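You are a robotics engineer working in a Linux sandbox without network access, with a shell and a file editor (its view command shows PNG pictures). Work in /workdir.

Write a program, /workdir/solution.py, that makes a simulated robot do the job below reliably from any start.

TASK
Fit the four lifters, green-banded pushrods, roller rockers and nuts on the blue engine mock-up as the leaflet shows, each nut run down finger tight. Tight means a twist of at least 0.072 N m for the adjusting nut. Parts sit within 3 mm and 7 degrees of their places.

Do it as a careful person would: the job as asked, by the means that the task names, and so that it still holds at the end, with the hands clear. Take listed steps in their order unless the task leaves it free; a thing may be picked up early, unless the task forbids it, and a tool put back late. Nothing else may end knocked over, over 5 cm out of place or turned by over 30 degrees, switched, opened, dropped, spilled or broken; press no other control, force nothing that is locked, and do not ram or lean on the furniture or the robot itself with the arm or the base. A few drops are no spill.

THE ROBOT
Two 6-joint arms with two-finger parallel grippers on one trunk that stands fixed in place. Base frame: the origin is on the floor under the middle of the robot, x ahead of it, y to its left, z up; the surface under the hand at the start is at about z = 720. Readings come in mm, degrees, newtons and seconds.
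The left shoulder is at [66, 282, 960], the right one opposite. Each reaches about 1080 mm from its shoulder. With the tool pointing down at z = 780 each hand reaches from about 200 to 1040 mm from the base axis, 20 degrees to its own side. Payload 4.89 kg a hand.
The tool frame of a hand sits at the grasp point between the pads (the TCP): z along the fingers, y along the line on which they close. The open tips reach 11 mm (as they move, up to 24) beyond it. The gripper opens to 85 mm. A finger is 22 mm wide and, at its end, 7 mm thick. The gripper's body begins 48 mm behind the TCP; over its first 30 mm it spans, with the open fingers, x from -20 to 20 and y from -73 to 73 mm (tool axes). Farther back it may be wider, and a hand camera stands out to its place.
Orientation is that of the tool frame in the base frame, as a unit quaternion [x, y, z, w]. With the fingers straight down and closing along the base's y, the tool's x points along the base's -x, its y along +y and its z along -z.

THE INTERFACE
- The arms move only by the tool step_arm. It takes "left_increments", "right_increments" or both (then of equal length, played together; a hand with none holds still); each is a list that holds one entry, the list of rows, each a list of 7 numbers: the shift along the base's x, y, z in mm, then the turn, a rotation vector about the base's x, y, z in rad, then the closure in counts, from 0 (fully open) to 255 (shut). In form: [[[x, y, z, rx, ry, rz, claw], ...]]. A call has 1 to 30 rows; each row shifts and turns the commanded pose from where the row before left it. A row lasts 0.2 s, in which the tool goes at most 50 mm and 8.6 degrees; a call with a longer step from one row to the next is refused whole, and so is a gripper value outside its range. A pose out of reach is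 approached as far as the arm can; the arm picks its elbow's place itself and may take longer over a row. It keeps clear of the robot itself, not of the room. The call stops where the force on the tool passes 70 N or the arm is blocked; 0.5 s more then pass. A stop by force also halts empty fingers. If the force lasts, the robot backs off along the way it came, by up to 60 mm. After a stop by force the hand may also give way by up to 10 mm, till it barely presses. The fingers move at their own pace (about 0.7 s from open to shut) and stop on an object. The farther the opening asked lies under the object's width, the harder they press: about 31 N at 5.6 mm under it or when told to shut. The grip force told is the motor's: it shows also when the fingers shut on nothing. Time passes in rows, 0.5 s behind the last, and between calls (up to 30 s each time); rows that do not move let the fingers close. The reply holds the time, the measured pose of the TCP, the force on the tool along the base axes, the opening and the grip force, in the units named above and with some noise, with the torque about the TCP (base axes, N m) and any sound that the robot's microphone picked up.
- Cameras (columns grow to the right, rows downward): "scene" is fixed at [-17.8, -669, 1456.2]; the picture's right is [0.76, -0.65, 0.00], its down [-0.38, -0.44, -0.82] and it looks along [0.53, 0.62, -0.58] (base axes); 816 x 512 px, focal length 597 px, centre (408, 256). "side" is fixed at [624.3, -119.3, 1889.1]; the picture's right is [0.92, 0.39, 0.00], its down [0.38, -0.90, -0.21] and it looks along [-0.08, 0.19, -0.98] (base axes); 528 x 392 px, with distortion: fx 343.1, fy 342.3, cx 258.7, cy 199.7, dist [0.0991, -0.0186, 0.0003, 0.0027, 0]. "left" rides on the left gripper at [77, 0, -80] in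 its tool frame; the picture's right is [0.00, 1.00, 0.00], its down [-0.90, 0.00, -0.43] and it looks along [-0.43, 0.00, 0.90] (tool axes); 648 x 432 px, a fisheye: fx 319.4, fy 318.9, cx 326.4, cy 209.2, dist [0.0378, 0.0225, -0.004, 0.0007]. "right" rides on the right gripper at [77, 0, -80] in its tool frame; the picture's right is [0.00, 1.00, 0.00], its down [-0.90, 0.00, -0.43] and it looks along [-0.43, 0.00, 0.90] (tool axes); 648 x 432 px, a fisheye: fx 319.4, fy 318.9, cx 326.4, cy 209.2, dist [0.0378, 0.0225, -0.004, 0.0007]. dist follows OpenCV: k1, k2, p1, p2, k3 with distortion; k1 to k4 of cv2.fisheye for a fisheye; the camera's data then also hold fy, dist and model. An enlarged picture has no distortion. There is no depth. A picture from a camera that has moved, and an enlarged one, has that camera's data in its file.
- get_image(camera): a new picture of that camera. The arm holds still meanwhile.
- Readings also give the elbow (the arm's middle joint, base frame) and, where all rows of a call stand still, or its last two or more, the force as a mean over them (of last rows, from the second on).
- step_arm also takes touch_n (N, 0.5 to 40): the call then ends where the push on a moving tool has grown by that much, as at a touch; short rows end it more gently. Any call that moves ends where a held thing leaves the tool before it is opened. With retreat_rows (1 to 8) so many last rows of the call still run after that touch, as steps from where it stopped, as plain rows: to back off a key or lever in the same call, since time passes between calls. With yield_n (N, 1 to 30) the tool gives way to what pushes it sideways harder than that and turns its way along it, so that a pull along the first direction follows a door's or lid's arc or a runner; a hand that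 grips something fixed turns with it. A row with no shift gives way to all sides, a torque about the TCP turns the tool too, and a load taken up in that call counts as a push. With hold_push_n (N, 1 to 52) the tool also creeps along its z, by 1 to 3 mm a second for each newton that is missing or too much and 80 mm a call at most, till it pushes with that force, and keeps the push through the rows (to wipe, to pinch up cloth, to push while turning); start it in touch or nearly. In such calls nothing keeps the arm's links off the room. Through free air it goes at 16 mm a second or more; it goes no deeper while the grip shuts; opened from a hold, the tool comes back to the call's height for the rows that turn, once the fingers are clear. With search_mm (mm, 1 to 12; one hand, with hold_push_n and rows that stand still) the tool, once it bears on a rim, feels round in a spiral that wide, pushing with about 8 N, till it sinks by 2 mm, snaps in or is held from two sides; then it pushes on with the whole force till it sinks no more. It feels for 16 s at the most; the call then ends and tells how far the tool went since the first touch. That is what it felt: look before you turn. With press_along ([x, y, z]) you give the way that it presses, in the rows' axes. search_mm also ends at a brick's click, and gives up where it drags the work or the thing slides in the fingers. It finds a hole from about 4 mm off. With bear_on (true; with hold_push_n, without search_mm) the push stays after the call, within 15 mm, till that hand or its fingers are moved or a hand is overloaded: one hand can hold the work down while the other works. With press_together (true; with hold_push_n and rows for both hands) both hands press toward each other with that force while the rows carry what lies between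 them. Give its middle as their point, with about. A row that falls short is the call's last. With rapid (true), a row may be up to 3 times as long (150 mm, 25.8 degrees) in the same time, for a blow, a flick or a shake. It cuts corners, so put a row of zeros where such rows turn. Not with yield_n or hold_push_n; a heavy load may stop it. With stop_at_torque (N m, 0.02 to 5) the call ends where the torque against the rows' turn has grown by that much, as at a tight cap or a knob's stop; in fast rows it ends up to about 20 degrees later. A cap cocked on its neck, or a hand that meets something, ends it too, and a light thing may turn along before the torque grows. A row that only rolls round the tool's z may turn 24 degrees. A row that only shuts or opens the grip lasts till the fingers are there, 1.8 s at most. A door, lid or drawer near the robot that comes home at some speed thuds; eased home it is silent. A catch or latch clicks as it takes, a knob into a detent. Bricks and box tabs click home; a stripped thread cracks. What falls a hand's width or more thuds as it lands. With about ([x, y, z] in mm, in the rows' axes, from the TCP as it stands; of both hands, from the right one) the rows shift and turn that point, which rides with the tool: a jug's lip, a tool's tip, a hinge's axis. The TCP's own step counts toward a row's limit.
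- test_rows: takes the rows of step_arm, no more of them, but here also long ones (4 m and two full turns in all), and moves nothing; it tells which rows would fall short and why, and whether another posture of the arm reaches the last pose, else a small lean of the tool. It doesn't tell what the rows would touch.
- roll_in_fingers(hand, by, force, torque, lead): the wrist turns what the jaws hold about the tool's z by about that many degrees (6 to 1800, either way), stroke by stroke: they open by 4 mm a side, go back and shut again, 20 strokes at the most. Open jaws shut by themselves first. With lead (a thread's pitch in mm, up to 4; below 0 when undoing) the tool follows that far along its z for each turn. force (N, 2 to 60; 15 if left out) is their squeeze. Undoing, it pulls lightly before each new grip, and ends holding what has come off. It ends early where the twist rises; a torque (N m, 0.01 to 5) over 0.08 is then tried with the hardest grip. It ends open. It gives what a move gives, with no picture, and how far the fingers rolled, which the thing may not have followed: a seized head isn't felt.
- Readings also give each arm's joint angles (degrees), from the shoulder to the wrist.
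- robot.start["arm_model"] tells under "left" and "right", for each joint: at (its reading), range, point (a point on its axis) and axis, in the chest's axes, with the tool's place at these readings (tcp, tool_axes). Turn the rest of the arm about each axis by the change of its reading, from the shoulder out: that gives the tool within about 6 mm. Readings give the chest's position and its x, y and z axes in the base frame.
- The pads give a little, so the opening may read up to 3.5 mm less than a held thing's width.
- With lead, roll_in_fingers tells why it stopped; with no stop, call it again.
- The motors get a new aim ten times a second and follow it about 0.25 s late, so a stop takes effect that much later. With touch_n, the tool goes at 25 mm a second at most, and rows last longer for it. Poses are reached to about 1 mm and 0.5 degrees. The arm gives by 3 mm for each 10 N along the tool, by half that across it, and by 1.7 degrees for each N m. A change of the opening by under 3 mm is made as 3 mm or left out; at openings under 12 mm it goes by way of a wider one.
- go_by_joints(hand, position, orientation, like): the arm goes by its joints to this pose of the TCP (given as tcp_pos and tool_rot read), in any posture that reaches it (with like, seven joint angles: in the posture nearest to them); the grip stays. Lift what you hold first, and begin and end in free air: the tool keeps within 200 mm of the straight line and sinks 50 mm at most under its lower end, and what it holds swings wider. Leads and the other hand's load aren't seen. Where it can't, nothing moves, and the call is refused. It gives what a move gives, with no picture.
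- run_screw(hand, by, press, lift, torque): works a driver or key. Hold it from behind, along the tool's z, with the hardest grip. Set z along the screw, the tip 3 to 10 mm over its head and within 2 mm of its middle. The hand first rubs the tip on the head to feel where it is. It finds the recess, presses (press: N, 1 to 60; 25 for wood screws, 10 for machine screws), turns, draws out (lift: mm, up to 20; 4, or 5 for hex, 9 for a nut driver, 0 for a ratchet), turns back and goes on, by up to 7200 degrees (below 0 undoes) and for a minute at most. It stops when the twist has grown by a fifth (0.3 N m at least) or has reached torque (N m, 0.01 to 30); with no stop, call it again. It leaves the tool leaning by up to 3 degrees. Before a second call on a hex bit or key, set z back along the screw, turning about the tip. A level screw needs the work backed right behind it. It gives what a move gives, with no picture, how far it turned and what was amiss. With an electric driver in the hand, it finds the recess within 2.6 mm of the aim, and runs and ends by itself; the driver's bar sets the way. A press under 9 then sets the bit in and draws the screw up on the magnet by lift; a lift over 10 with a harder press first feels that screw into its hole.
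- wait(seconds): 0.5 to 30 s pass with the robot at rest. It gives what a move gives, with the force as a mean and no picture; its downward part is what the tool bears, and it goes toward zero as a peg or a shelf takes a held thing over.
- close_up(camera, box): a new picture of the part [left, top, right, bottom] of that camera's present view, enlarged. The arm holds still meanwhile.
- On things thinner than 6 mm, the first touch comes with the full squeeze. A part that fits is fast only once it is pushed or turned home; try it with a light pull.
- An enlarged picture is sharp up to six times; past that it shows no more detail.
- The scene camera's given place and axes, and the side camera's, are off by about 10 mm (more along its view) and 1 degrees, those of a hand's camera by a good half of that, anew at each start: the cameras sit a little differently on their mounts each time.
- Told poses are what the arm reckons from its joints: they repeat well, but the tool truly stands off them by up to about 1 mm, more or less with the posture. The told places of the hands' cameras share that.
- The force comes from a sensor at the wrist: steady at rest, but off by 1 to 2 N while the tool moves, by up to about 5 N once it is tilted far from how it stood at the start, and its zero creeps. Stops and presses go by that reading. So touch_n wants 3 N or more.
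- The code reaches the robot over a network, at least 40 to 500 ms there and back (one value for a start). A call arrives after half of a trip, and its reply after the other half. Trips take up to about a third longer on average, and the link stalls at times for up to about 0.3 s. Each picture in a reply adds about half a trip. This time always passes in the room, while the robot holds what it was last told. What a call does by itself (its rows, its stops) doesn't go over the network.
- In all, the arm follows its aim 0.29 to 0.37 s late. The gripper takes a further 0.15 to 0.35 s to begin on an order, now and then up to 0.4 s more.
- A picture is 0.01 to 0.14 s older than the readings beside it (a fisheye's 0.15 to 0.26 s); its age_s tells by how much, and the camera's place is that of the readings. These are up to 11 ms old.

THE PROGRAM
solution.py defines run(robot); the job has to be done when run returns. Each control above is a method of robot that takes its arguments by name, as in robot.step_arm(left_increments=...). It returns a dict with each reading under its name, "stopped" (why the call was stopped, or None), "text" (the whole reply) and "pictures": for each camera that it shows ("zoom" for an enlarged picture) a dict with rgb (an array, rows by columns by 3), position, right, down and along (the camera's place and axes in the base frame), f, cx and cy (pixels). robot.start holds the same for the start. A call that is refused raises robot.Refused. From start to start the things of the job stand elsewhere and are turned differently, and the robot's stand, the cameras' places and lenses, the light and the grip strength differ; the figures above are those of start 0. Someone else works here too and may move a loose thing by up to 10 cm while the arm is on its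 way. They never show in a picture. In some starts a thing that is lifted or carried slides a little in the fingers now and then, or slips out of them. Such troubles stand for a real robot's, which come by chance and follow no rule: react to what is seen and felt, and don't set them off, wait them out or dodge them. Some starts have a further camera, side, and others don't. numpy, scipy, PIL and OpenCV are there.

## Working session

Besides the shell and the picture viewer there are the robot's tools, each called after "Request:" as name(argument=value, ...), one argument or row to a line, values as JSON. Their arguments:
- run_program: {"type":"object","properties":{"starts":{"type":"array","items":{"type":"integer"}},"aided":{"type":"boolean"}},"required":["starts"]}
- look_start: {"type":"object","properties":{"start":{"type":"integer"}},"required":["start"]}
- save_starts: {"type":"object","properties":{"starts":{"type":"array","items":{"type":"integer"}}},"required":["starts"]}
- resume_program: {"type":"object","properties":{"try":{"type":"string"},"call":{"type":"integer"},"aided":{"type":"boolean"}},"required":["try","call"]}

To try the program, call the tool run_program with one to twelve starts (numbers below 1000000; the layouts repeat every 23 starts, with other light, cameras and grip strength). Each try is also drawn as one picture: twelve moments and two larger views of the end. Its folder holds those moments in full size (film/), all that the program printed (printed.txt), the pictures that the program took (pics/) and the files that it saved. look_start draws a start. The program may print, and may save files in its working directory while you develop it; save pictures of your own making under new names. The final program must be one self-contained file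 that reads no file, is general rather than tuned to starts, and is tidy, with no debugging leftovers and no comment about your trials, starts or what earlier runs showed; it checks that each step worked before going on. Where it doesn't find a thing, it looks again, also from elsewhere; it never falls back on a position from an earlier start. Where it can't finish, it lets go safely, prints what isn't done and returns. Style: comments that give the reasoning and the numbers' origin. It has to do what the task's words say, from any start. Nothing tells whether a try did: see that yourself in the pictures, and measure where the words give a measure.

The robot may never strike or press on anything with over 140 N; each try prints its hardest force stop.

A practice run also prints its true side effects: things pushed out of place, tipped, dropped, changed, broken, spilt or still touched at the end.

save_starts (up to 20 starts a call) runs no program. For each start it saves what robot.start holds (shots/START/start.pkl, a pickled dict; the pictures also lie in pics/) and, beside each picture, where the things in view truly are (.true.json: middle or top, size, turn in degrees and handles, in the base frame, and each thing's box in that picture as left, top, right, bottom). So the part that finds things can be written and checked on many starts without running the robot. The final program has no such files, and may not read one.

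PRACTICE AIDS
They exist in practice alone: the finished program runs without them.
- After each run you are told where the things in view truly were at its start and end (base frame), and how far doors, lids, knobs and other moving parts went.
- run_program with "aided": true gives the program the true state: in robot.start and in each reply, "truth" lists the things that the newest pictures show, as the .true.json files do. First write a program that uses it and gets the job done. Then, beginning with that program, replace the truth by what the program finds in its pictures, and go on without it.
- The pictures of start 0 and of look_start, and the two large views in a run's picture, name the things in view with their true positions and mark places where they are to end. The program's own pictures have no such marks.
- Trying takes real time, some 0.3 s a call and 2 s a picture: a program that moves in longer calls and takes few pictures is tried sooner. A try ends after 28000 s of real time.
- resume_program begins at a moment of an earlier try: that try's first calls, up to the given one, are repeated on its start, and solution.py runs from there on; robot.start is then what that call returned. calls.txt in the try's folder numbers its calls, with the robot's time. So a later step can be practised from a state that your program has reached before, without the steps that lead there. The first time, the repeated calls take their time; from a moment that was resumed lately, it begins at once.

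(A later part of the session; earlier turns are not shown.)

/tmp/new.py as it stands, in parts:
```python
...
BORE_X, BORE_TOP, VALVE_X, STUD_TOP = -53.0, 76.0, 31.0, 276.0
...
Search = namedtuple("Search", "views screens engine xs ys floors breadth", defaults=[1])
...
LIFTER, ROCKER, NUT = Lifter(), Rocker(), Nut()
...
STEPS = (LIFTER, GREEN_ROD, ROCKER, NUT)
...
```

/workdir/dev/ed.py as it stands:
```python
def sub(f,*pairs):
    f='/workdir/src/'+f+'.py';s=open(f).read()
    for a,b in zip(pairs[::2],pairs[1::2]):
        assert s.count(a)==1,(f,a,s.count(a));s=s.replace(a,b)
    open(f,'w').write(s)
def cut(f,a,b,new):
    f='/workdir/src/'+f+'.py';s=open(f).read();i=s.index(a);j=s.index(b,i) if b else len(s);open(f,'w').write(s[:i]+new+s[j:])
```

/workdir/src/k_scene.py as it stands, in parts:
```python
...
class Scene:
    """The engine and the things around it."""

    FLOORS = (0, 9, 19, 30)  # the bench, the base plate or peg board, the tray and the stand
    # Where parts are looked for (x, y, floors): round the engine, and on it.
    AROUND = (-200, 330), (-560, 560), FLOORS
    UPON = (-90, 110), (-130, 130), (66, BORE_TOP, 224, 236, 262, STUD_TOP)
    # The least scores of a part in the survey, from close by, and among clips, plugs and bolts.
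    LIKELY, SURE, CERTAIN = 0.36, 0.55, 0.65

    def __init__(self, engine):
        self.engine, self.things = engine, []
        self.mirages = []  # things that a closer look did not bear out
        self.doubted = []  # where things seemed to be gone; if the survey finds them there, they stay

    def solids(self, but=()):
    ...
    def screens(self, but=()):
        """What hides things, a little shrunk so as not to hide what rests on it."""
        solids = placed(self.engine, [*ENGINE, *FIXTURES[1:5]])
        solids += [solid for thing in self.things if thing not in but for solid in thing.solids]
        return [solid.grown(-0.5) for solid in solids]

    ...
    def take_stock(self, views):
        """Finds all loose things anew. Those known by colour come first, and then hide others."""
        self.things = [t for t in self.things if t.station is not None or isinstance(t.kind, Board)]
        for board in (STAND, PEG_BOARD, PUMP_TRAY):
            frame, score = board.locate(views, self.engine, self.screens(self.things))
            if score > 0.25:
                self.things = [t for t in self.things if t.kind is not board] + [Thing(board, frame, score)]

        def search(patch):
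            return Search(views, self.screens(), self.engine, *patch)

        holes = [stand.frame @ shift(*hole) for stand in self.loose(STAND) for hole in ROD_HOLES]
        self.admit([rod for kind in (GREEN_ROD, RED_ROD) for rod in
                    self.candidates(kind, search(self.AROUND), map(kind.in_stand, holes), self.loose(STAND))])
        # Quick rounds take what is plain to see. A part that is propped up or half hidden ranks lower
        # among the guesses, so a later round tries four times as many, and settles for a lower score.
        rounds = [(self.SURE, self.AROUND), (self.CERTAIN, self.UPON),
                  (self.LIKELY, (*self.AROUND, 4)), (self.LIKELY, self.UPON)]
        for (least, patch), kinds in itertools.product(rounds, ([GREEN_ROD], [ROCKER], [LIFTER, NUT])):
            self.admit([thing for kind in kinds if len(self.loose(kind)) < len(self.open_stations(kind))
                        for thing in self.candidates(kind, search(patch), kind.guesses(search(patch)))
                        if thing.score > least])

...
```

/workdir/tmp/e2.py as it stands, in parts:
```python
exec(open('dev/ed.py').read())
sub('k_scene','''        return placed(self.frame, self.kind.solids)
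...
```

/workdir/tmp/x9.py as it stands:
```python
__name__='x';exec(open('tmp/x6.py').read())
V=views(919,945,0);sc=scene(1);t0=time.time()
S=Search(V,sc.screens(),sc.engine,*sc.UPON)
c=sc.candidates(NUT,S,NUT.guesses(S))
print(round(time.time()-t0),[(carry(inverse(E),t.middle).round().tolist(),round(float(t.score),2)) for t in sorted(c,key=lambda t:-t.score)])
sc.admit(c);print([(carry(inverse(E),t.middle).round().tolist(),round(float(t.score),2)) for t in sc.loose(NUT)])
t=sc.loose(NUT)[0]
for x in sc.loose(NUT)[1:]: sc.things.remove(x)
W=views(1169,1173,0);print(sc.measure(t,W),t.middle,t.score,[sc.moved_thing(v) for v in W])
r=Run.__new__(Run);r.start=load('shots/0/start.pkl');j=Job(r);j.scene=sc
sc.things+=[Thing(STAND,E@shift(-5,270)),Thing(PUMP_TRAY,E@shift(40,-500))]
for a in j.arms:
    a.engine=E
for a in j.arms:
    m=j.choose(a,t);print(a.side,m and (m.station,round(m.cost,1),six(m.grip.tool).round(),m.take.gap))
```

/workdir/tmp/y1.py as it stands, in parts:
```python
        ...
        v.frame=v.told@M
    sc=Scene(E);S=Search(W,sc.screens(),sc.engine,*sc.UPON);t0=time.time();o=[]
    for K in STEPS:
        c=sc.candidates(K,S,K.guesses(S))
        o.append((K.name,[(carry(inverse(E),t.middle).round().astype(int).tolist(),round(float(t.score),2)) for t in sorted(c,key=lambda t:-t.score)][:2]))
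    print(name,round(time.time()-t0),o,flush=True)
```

```bash
cd /workdir && python - <<'EOF'
exec(open('dev/ed.py').read())
sub('k_scene','''        rounds = [(self.SURE, self.AROUND), (self.CERTAIN, self.UPON),
                  (self.LIKELY, (*self.AROUND, 4)), (self.LIKELY, self.UPON)]
''','''        rounds = [(self.SURE, self.AROUND), (self.CERTAIN, self.LEDGE), (self.CERTAIN, self.TOP),
                  (self.LIKELY, (*self.AROUND, 4)), (self.LIKELY, self.LEDGE), (self.LIKELY, self.TOP)]
''','''    # Where parts are looked for (x, y, floors): round the engine, and on it.
''','''    # Where parts are looked for (x, y, floors): round the engine, by its bores, and on its head.
''','''    UPON = (-90, 110), (-130, 130), (66, BORE_TOP, 224, 236, 262, STUD_TOP)
''','''    LEDGE = (-90, -20), (-130, 130), (66, BORE_TOP)
    TOP = (-40, 110), (-130, 130), (224, 236, 262, STUD_TOP)
''')
EOF
grep -n "UPON" src/*.py
python - <<'EOF'
s=open('/workdir/tmp/y1.py').read()
s=s.replace("sc=Scene(E);S=Search(W,sc.screens(),sc.engine,*sc.UPON);t0=time.time();o=[]\n    for K in STEPS:","sc=Scene(E);t0=time.time();o=[]\n    for K,P in itertools.product((LIFTER,ROCKER,NUT),(sc.LEDGE,sc.TOP)):\n        S=Search(W,sc.screens(),sc.engine,*P)").replace("        o.append((K.name,","        if c: o.append((K.name,")
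open('/workdir/tmp/y1.py','w').write(s)
s=open('/workdir/tmp/x9.py').read().replace('sc.UPON','sc.TOP');open('/workdir/tmp/x9.py','w').write(s)
EOF
(OMP_NUM_THREADS=1 python -W ignore tmp/y1.py 041_start690 041_start693 042_start695 041_start698 041_start691 041_start699 > tmp/y1a.txt 2>&1; OMP_NUM_THREADS=1 python -W ignore tmp/x9.py >> tmp/y1a.txt 2>&1 ) & OMP_NUM_THREADS=1 python -W ignore tmp/y1.py 042_start700 041_start702 042_start704 041_start697 042_start692 042_start694 042_start705 > tmp/y1b.txt 2>&1; wait; cat tmp/y1a.txt tmp/y1b.txt
```

```text
041_start690 6 []
041_start693 6 []
042_start695 6 []
041_start698 6 [('nut', [([-35, -35, 239], 0.48)])]
041_start691 6 []
041_start699 6 [('nut', [([-34, -16, 255], 0.41)])]
6 [([12.0, -78.0, 288.0], 0.79), ([16.0, -35.0, 274.0], 0.55), ([16.0, -82.0, 285.0], 0.52), ([31.0, -104.0, 247.0], 0.48), ([1.0, 32.0, 279.0], 0.46), ([-28.0, 1.0, 227.0], 0.43), ([14.0, -5.0, 232.0], 0.41), ([20.0, 36.0, 276.0], 0.4), ([15.0, 33.0, 282.0], 0.39), ([-20.0, -62.0, 262.0], 0.39), ([15.0, -35.0, 280.0], 0.39), ([-3.0, -1.0, 245.0], 0.39), ([6.0, -1.0, 267.0], 0.38), ([10.0, -1.0, 248.0], 0.36)]
[([12.0, -78.0, 288.0], 0.79), ([31.0, -104.0, 247.0], 0.48), ([1.0, 32.0, 279.0], 0.46)]
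True [ 530.49   41.93 1007.69] 0.9389743975700242 [None, None, None]
left (34.0, np.float64(6.7), array([  11.,    0.,   29.,   -0., -145.,   -0.]), 31)
right (34.0, np.float64(6.7), array([   7.,    0.,   31.,   -0., -160.,   -0.]), 31)
042_start700 6 []
041_start702 6 []
042_start704 6 [('lifter', [([-60, -19, 83], 0.37)])]
041_start697 6 []
042_start692 6 []
042_start694 6 []
042_start705 6 []
```

```bash
cd /workdir && cat src/*.py > solution.py && python -c "exec(open('solution.py').read())" && awk 'length>120' solution.py | wc -l; grep -niE "trial|start [0-9]|debug|todo|pickle|open\(" solution.py | grep -v is_open | head; OMP_NUM_THREADS=1 timeout 550 python -W ignore dev/smoke.py 0 0.05 3 2>&1 | tail -8; cp solution.py keep/solution_047.py; rm -rf tmp/src_047; cp -r src tmp/src_047; df -h /workdir | tail -1
```

```text
0
Trying again, as the fingers met something on the way to the lifter.
Trying again, as the right hand stopped in a narrow place: the force on the tool changed.
Trying again, as the right hand stopped in a narrow place: the force on the tool changed.
Trying again, as the nut has slipped out of the fingers.
Trying again, as the left hand stopped in a narrow place: the force on the tool changed.
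All sixteen parts are fitted, and the nuts are tight.
smoke done 123
/dev/vda        252G   15G   67G  19% /
```

Request:
run_program(
  starts=[706,707,708,709,710,711,712,931],
  aided=false,
)

```text
start 706: the program ran to its end; ended at 3406 s after 956 calls; force stops 0; side effects: none; picture: runs/047_start706/film.png
truly, at the start (base frame, mm): solid lifter middle [761.0, 223.0, 745.0], turned 107.0 degrees; green-banded pushrod middle [612.0, 274.0, 809.0], turned -90.0 degrees; roller rocker middle [764.0, -288.0, 733.0], turned 100.0 degrees; solid lifter middle [425.0, 101.0, 745.0], turned 72.0 degrees; green-banded pushrod middle [612.0, 178.0, 809.0], turned -90.0 degrees; roller rocker middle [658.0, -406.0, 739.0], turned 53.0 degrees; solid lifter middle [473.0, 130.0, 745.0], turned 135.0 degrees; green-banded pushrod middle [677.0, 274.0, 809.0], turned -90.0 degrees; roller rocker middle [443.0, -414.0, 739.0], turned 38.0 degrees; solid lifter middle [457.0, 0.0, 745.0], turned 159.0 degrees; green-banded pushrod middle [677.0, 227.0, 809.0], turned -90.0 degrees; roller rocker middle [727.0, -89.0, 739.0], turned -48.0 degrees; adjusting nut middle [411.0, -234.0, 728.0], turned -107.0 degrees; adjusting nut middle [557.0, -415.0, 728.0], turned 89.0 degrees; adjusting nut middle [657.0, -295.0, 740.0], turned -117.0 degrees; adjusting nut middle [780.0, -248.0, 728.0], turned -97.0 degrees
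truly, at the end (base frame, mm): solid lifter middle [515.0, -64.0, 791.0], turned -148.0 degrees; green-banded pushrod middle [529.0, 4.0, 894.0], turned -150.0 degrees; roller rocker middle [570.0, 4.0, 980.0], turned 179.0 degrees; solid lifter middle [515.0, 4.0, 791.0], turned 11.0 degrees; green-banded pushrod middle [529.0, 46.0, 894.0], turned -107.0 degrees; roller rocker middle [570.0, 46.0, 981.0], turned 179.0 degrees; solid lifter middle [515.0, -106.0, 791.0], turned 135.0 degrees; green-banded pushrod middle [530.0, -64.0, 894.0], turned -105.0 degrees; roller rocker middle [570.0, -64.0, 981.0], turned 178.0 degrees; solid lifter middle [515.0, 46.0, 791.0], turned 157.0 degrees; green-banded pushrod middle [529.0, -106.0, 894.0], turned -105.0 degrees; roller rocker middle [570.0, -106.0, 981.0], turned -180.0 degrees; adjusting nut middle [568.0, 46.0, 999.0], turned 37.0 degrees; adjusting nut middle [568.0, -106.0, 999.0], turned 48.0 degrees; adjusting nut middle [568.0, 4.0, 998.0], turned 62.0 degrees; adjusting nut middle [568.0, -64.0, 999.0], turned 68.0 degrees
All sixteen parts are fitted, and the nuts are tight.

start 707: the program ran to its end; ended at 3242 s after 974 calls; force stops 0; side effects: none; picture: runs/047_start707/film.png
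truly, at the start (base frame, mm): solid lifter middle [458.0, -14.0, 745.0], turned -178.0 degrees; green-banded pushrod middle [560.0, 113.0, 809.0], turned -94.0 degrees; roller rocker middle [614.0, -564.0, 739.0], turned -66.0 degrees; solid lifter middle [704.0, 23.0, 745.0], turned 58.0 degrees; green-banded pushrod middle [554.0, 17.0, 809.0], turned -94.0 degrees; roller rocker middle [368.0, -337.0, 739.0], turned 75.0 degrees; solid lifter middle [388.0, -134.0, 745.0], turned 85.0 degrees; green-banded pushrod middle [625.0, 108.0, 809.0], turned -94.0 degrees; roller rocker middle [699.0, -360.0, 739.0], turned -16.0 degrees; solid lifter middle [716.0, 154.0, 745.0], turned -98.0 degrees; green-banded pushrod middle [622.0, 61.0, 809.0], turned -94.0 degrees; roller rocker middle [719.0, -197.0, 739.0], turned -128.0 degrees; adjusting nut middle [386.0, -461.0, 735.0], turned -39.0 degrees; adjusting nut middle [676.0, -462.0, 728.0], turned -143.0 degrees; adjusting nut middle [553.0, -457.0, 740.0], turned -179.0 degrees; adjusting nut middle [716.0, -302.0, 728.0], turned -137.0 degrees
truly, at the end (base frame, mm): solid lifter middle [465.0, -214.0, 791.0], turned -118.0 degrees; green-banded pushrod middle [479.0, -214.0, 894.0], turned -166.0 degrees; roller rocker middle [520.0, -104.0, 981.0], turned 179.0 degrees; solid lifter middle [465.0, -256.0, 791.0], turned 102.0 degrees; green-banded pushrod middle [479.0, -256.0, 894.0], turned -91.0 degrees; roller rocker middle [520.0, -214.0, 981.0], turned -179.0 degrees; solid lifter middle [465.0, -146.0, 791.0], turned 71.0 degrees; green-banded pushrod middle [479.0, -104.0, 894.0], turned -121.0 degrees; roller rocker middle [520.0, -146.0, 981.0], turned 179.0 degrees; solid lifter middle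 [465.0, -104.0, 791.0], turned -69.0 degrees; green-banded pushrod middle [479.0, -146.0, 894.0], turned -106.0 degrees; roller rocker middle [520.0, -256.0, 981.0], turned 180.0 degrees; adjusting nut middle [518.0, -146.0, 999.0], turned 84.0 degrees; adjusting nut middle [518.0, -214.0, 999.0], turned 73.0 degrees; adjusting nut middle [518.0, -104.0, 999.0], turned -153.0 degrees; adjusting nut middle [518.0, -256.0, 999.0], turned -158.0 degrees
All sixteen parts are fitted, and the nuts are tight.

start 708: the program ran to its end; ended at 4287 s after 1322 calls; force stops 0; side effects: none; picture: runs/047_start708/film.png
truly, at the start (base frame, mm): solid lifter middle [427.0, 261.0, 745.0], turned -40.0 degrees; green-banded pushrod middle [608.0, 450.0, 809.0], turned -92.0 degrees; roller rocker middle [737.0, -60.0, 739.0], turned -52.0 degrees; solid lifter middle [729.0, 414.0, 745.0], turned 4.0 degrees; green-banded pushrod middle [604.0, 354.0, 809.0], turned -92.0 degrees; roller rocker middle [532.0, 11.0, 738.0], turned -165.0 degrees; solid lifter middle [745.0, 369.0, 745.0], turned -47.0 degrees; green-banded pushrod middle [673.0, 447.0, 809.0], turned -92.0 degrees; roller rocker middle [767.0, 6.0, 739.0], turned 76.0 degrees; solid lifter middle [444.0, 167.0, 731.0], turned 91.0 degrees; green-banded pushrod middle [671.0, 400.0, 809.0], turned -92.0 degrees; roller rocker middle [571.0, -199.0, 739.0], turned -67.0 degrees; adjusting nut middle [692.0, -102.0, 740.0], turned -78.0 degrees; adjusting nut middle [422.0, -77.0, 728.0], turned -57.0 degrees; adjusting nut middle [538.0, -79.0, 740.0], turned 98.0 degrees; adjusting nut middle [634.0, -163.0, 740.0], turned -146.0 degrees
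truly, at the end (base frame, mm): solid lifter middle [515.0, 246.0, 791.0], turned -42.0 degrees; green-banded pushrod middle [529.0, 204.0, 894.0], turned -103.0 degrees; roller rocker middle [570.0, 94.0, 980.0], turned 179.0 degrees; solid lifter middle [515.0, 94.0, 791.0], turned -55.0 degrees; green-banded pushrod middle [529.0, 94.0, 894.0], turned -20.0 degrees; roller rocker middle [570.0, 246.0, 981.0], turned -180.0 degrees; solid lifter middle [515.0, 204.0, 791.0], turned 59.0 degrees; green-banded pushrod middle [529.0, 246.0, 894.0], turned -104.0 degrees; roller rocker middle [570.0, 204.0, 981.0], turned -180.0 degrees; solid lifter middle [515.0, 136.0, 791.0], turned -31.0 degrees; green-banded pushrod middle [529.0, 136.0, 894.0], turned -103.0 degrees; roller rocker middle [570.0, 136.0, 981.0], turned 179.0 degrees; adjusting nut middle [568.0, 204.0, 999.0], turned 51.0 degrees; adjusting nut middle [568.0, 136.0, 999.0], turned 51.0 degrees; adjusting nut middle [568.0, 246.0, 999.0], turned 104.0 degrees; adjusting nut middle [568.0, 94.0, 998.0], turned -4.0 degrees
Trying again, as the left hand stopped in a narrow place: stopped in row 11 (left hand): the held thing left the tool; the commanded pose is now the measured one.
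Trying again, as the right hand stopped in a narrow place: stopped in row 6 (right hand): the held thing left the tool; the commanded pose is now the measured one.
Trying again, as the fingers shut to 0.0 mm, which is not on the nut.
Trying again, as the right hand stopped in a narrow place: stopped in row 9 (right hand): the held thing left the tool; the commanded pose is now the measured one.
All sixteen parts are fitted, and the nuts are tight.

start 709: the program ran to its end; ended at 3580 s after 1014 calls; force stops 0; side effects: none; picture: runs/047_start709/film.png
truly, at the start (base frame, mm): solid lifter middle [366.0, 174.0, 745.0], turned -170.0 degrees; green-banded pushrod middle [573.0, 330.0, 809.0], turned -88.0 degrees; roller rocker middle [540.0, -334.0, 739.0], turned 173.0 degrees; solid lifter middle [401.0, 32.0, 745.0], turned 27.0 degrees; green-banded pushrod middle [577.0, 233.0, 809.0], turned -88.0 degrees; roller rocker middle [385.0, -168.0, 743.0], turned 173.0 degrees; solid lifter middle [447.0, 183.0, 745.0], turned -98.0 degrees; green-banded pushrod middle [638.0, 332.0, 809.0], turned -88.0 degrees; roller rocker middle [712.0, -215.0, 739.0], turned 104.0 degrees; solid lifter middle [397.0, 246.0, 745.0], turned 59.0 degrees; green-banded pushrod middle [640.0, 284.0, 809.0], turned -88.0 degrees; roller rocker middle [609.0, -347.0, 743.0], turned -95.0 degrees; adjusting nut middle [379.0, -49.0, 728.0], turned -133.0 degrees; adjusting nut middle [525.0, -258.0, 740.0], turned 29.0 degrees; adjusting nut middle [585.0, -120.0, 736.0], turned 76.0 degrees; adjusting nut middle [504.0, -222.0, 740.0], turned 18.0 degrees
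truly, at the end (base frame, mm): solid lifter middle [465.0, -14.0, 791.0], turned 94.0 degrees; green-banded pushrod middle [479.0, -14.0, 894.0], turned -104.0 degrees; roller rocker middle [520.0, -56.0, 981.0], turned 180.0 degrees; solid lifter middle [465.0, 96.0, 791.0], turned 6.0 degrees; green-banded pushrod middle [480.0, 96.0, 894.0], turned -102.0 degrees; roller rocker middle [520.0, 96.0, 981.0], turned 178.0 degrees; solid lifter middle [465.0, -56.0, 791.0], turned 19.0 degrees; green-banded pushrod middle [479.0, 54.0, 894.0], turned -105.0 degrees; roller rocker middle [520.0, 54.0, 981.0], turned 179.0 degrees; solid lifter middle [465.0, 54.0, 791.0], turned 46.0 degrees; green-banded pushrod middle [479.0, -56.0, 894.0], turned -105.0 degrees; roller rocker middle [520.0, -14.0, 980.0], turned 180.0 degrees; adjusting nut middle [518.0, 96.0, 999.0], turned 67.0 degrees; adjusting nut middle [518.0, -14.0, 999.0], turned 82.0 degrees; adjusting nut middle [518.0, 54.0, 999.0], turned 23.0 degrees; adjusting nut middle [518.0, -56.0, 999.0], turned 33.0 degrees
Trying again, as the right hand stopped in a narrow place: stopped in row 11 (right hand): the held thing left the tool; the commanded pose is now the measured one.
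Trying again, as a nut is no longer where it was seen.
All sixteen parts are fitted, and the nuts are tight.

start 710: the program ran to its end; ended at 3822 s after 1158 calls; force stops 0; side effects: none; picture: runs/047_start710/film.png
truly, at the start (base frame, mm): solid lifter middle [380.0, -135.0, 745.0], turned 29.0 degrees; green-banded pushrod middle [593.0, 1.0, 809.0], turned -93.0 degrees; roller rocker middle [688.0, -391.0, 739.0], turned -83.0 degrees; solid lifter middle [391.0, -310.0, 745.0], turned 57.0 degrees; green-banded pushrod middle [588.0, -96.0, 809.0], turned -93.0 degrees; roller rocker middle [482.0, -435.0, 745.0], turned 18.0 degrees; solid lifter middle [573.0, 68.0, 745.0], turned -5.0 degrees; green-banded pushrod middle [658.0, -3.0, 809.0], turned -93.0 degrees; roller rocker middle [649.0, -593.0, 741.0], turned -13.0 degrees; solid lifter middle [678.0, -177.0, 745.0], turned 36.0 degrees; green-banded pushrod middle [655.0, -50.0, 809.0], turned -93.0 degrees; roller rocker middle [501.0, -642.0, 733.0], turned 12.0 degrees; adjusting nut middle [361.0, -536.0, 728.0], turned 138.0 degrees; adjusting nut middle [380.0, -237.0, 728.0], turned -103.0 degrees; adjusting nut middle [671.0, -335.0, 728.0], turned 172.0 degrees; adjusting nut middle [692.0, -496.0, 728.0], turned -132.0 degrees
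truly, at the end (base frame, mm): solid lifter middle [465.0, -204.0, 791.0], turned 149.0 degrees; green-banded pushrod middle [479.0, -204.0, 894.0], turned -105.0 degrees; roller rocker middle [520.0, -314.0, 981.0], turned 180.0 degrees; solid lifter middle [465.0, -314.0, 791.0], turned 87.0 degrees; green-banded pushrod middle [479.0, -356.0, 894.0], turned -77.0 degrees; roller rocker middle [520.0, -356.0, 980.0], turned -180.0 degrees; solid lifter middle [465.0, -246.0, 791.0], turned 115.0 degrees; green-banded pushrod middle [479.0, -246.0, 894.0], turned -106.0 degrees; roller rocker middle [520.0, -204.0, 981.0], turned 179.0 degrees; solid lifter middle [465.0, -356.0, 791.0], turned 143.0 degrees; green-banded pushrod middle [479.0, -314.0, 894.0], turned -90.0 degrees; roller rocker middle [520.0, -246.0, 981.0], turned -179.0 degrees; adjusting nut middle [518.0, -246.0, 999.0], turned 83.0 degrees; adjusting nut middle [518.0, -204.0, 999.0], turned 17.0 degrees; adjusting nut middle [518.0, -314.0, 999.0], turned 108.0 degrees; adjusting nut middle [518.0, -356.0, 998.0], turned 84.0 degrees
Trying again, as the right arm stopped on its way: stopped in row 1 (right hand): the held thing left the tool; the commanded pose is now the measured one.
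All sixteen parts are fitted, and the nuts are tight.

start 711: the program ran to its end; ended at 3534 s after 1081 calls; force stops 0; side effects: none; picture: runs/047_start711/film.png
truly, at the start (base frame, mm): solid lifter middle [778.0, 299.0, 745.0], turned -38.0 degrees; green-banded pushrod middle [662.0, 324.0, 809.0], turned -90.0 degrees; roller rocker middle [827.0, -23.0, 739.0], turned -149.0 degrees; solid lifter middle [769.0, 180.0, 745.0], turned 116.0 degrees; green-banded pushrod middle [662.0, 228.0, 809.0], turned -90.0 degrees; roller rocker middle [701.0, -386.0, 739.0], turned -167.0 degrees; solid lifter middle [657.0, 363.0, 745.0], turned 67.0 degrees; green-banded pushrod middle [727.0, 324.0, 809.0], turned -90.0 degrees; roller rocker middle [625.0, -163.0, 739.0], turned -19.0 degrees; solid lifter middle [499.0, 121.0, 745.0], turned -90.0 degrees; green-banded pushrod middle [727.0, 276.0, 809.0], turned -90.0 degrees; roller rocker middle [840.0, -157.0, 739.0], turned -119.0 degrees; adjusting nut middle [718.0, -198.0, 740.0], turned -62.0 degrees; adjusting nut middle [461.0, -157.0, 728.0], turned 89.0 degrees; adjusting nut middle [616.0, -319.0, 740.0], turned 89.0 degrees; adjusting nut middle [573.0, -344.0, 735.0], turned 26.0 degrees
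truly, at the end (base frame, mm): solid lifter middle [565.0, 54.0, 791.0], turned 114.0 degrees; green-banded pushrod middle [579.0, -14.0, 894.0], turned -61.0 degrees; roller rocker middle [620.0, -56.0, 981.0], turned 180.0 degrees; solid lifter middle [565.0, -56.0, 791.0], turned 117.0 degrees; green-banded pushrod middle [579.0, 54.0, 894.0], turned -119.0 degrees; roller rocker middle [620.0, 96.0, 981.0], turned 179.0 degrees; solid lifter middle [565.0, -14.0, 791.0], turned 110.0 degrees; green-banded pushrod middle [579.0, 96.0, 894.0], turned -104.0 degrees; roller rocker middle [620.0, -14.0, 981.0], turned 179.0 degrees; solid lifter middle [565.0, 96.0, 791.0], turned -117.0 degrees; green-banded pushrod middle [579.0, -56.0, 894.0], turned -76.0 degrees; roller rocker middle [620.0, 54.0, 981.0], turned 180.0 degrees; adjusting nut middle [618.0, -56.0, 999.0], turned 36.0 degrees; adjusting nut middle [618.0, 96.0, 999.0], turned 49.0 degrees; adjusting nut middle [618.0, -14.0, 999.0], turned 23.0 degrees; adjusting nut middle [618.0, 54.0, 999.0], turned 57.0 degrees
Trying again, as the pushrod has shifted.
Trying again, as the right arm stopped on its way: stopped in row 13 (right hand): the held thing left the tool; the commanded pose is now the measured one.
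All sixteen parts are fitted, and the nuts are tight.

start 712: the program ran to its end; ended at 3144 s after 960 calls; force stops 0; side effects: none; picture: runs/047_start712/film.png
truly, at the start (base frame, mm): solid lifter middle [363.0, 243.0, 745.0], turned 158.0 degrees; green-banded pushrod middle [564.0, 333.0, 809.0], turned -91.0 degrees; roller rocker middle [481.0, -252.0, 751.0], turned 90.0 degrees; solid lifter middle [661.0, 184.0, 745.0], turned -82.0 degrees; green-banded pushrod middle [563.0, 236.0, 809.0], turned -91.0 degrees; roller rocker middle [610.0, -364.0, 739.0], turned 135.0 degrees; solid lifter middle [383.0, 371.0, 745.0], turned -37.0 degrees; green-banded pushrod middle [629.0, 331.0, 809.0], turned -91.0 degrees; roller rocker middle [676.0, -273.0, 739.0], turned 74.0 degrees; solid lifter middle [691.0, 279.0, 745.0], turned 158.0 degrees; green-banded pushrod middle [628.0, 284.0, 809.0], turned -91.0 degrees; roller rocker middle [734.0, -176.0, 739.0], turned 113.0 degrees; adjusting nut middle [376.0, -113.0, 728.0], turned 21.0 degrees; adjusting nut middle [512.0, -334.0, 728.0], turned 25.0 degrees; adjusting nut middle [513.0, -120.0, 736.0], turned -112.0 degrees; adjusting nut middle [606.0, -143.0, 728.0], turned -70.0 degrees
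truly, at the end (base frame, mm): solid lifter middle [465.0, 96.0, 791.0], turned -52.0 degrees; green-banded pushrod middle [479.0, -14.0, 894.0], turned -96.0 degrees; roller rocker middle [520.0, 96.0, 981.0], turned 179.0 degrees; solid lifter middle [465.0, -56.0, 791.0], turned 37.0 degrees; green-banded pushrod middle [479.0, 54.0, 894.0], turned -105.0 degrees; roller rocker middle [520.0, -14.0, 981.0], turned 179.0 degrees; solid lifter middle [465.0, 54.0, 791.0], turned -68.0 degrees; green-banded pushrod middle [479.0, 96.0, 894.0], turned -103.0 degrees; roller rocker middle [520.0, 54.0, 981.0], turned 179.0 degrees; solid lifter middle [465.0, -14.0, 791.0], turned -83.0 degrees; green-banded pushrod middle [479.0, -56.0, 894.0], turned -106.0 degrees; roller rocker middle [520.0, -56.0, 981.0], turned 180.0 degrees; adjusting nut middle [518.0, 96.0, 999.0], turned 49.0 degrees; adjusting nut middle [518.0, 54.0, 999.0], turned 50.0 degrees; adjusting nut middle [518.0, -14.0, 999.0], turned -112.0 degrees; adjusting nut middle [518.0, -56.0, 999.0], turned 120.0 degrees
All sixteen parts are fitted, and the nuts are tight.

start 931: the program ran to its end; ended at 3992 s after 1209 calls; force stops 0; side effects: none; picture: runs/047_start931/film.png
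truly, at the start (base frame, mm): solid lifter middle [670.0, 397.0, 745.0], turned 129.0 degrees; green-banded pushrod middle [546.0, 439.0, 809.0], turned -89.0 degrees; roller rocker middle [423.0, -264.0, 739.0], turned 97.0 degrees; solid lifter middle [458.0, 281.0, 745.0], turned 51.0 degrees; green-banded pushrod middle [547.0, 343.0, 809.0], turned -89.0 degrees; roller rocker middle [634.0, -254.0, 739.0], turned 120.0 degrees; solid lifter middle [376.0, 181.0, 745.0], turned 178.0 degrees; green-banded pushrod middle [611.0, 440.0, 809.0], turned -89.0 degrees; roller rocker middle [732.0, 87.0, 739.0], turned -150.0 degrees; solid lifter middle [715.0, 201.0, 745.0], turned 76.0 degrees; green-banded pushrod middle [611.0, 392.0, 809.0], turned -89.0 degrees; roller rocker middle [709.0, -88.0, 739.0], turned 99.0 degrees; adjusting nut middle [379.0, 118.0, 728.0], turned 64.0 degrees; adjusting nut middle [425.0, -33.0, 728.0], turned -91.0 degrees; adjusting nut middle [464.0, -36.0, 738.0], turned -153.0 degrees; adjusting nut middle [396.0, -114.0, 737.0], turned -117.0 degrees
truly, at the end (base frame, mm): solid lifter middle [465.0, 154.0, 791.0], turned -96.0 degrees; green-banded pushrod middle [479.0, 154.0, 894.0], turned -102.0 degrees; roller rocker middle [520.0, 154.0, 981.0], turned 179.0 degrees; solid lifter middle [465.0, 86.0, 791.0], turned 155.0 degrees; green-banded pushrod middle [479.0, 44.0, 894.0], turned -106.0 degrees; roller rocker middle [520.0, 196.0, 981.0], turned 178.0 degrees; solid lifter middle [465.0, 196.0, 791.0], turned 102.0 degrees; green-banded pushrod middle [480.0, 196.0, 894.0], turned -106.0 degrees; roller rocker middle [520.0, 44.0, 981.0], turned 179.0 degrees; solid lifter middle [465.0, 44.0, 791.0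], turned -31.0 degrees; green-banded pushrod middle [479.0, 86.0, 894.0], turned -105.0 degrees; roller rocker middle [520.0, 86.0, 981.0], turned 179.0 degrees; adjusting nut middle [518.0, 196.0, 999.0], turned 83.0 degrees; adjusting nut middle [518.0, 44.0, 999.0], turned 122.0 degrees; adjusting nut middle [518.0, 154.0, 999.0], turned 96.0 degrees; adjusting nut middle [518.0, 86.0, 999.0], turned -9.0 degrees
Trying again, as the fingers shut to 10.8 mm, which is not on the nut.
Trying again, as the fingers shut to 0.0 mm, which is not on the nut.
All sixteen parts are fitted, and the nuts are tight.
```

```bash
cd /workdir && cmp solution.py keep/solution_047.py && echo same && ls runs | tail -9 && grep -l -i "leant\|warns" runs/047_*/printed.txt
```

```text
same
046_start701
047_start706
047_start707
047_start708
047_start709
047_start710
047_start711
047_start712
047_start931
```

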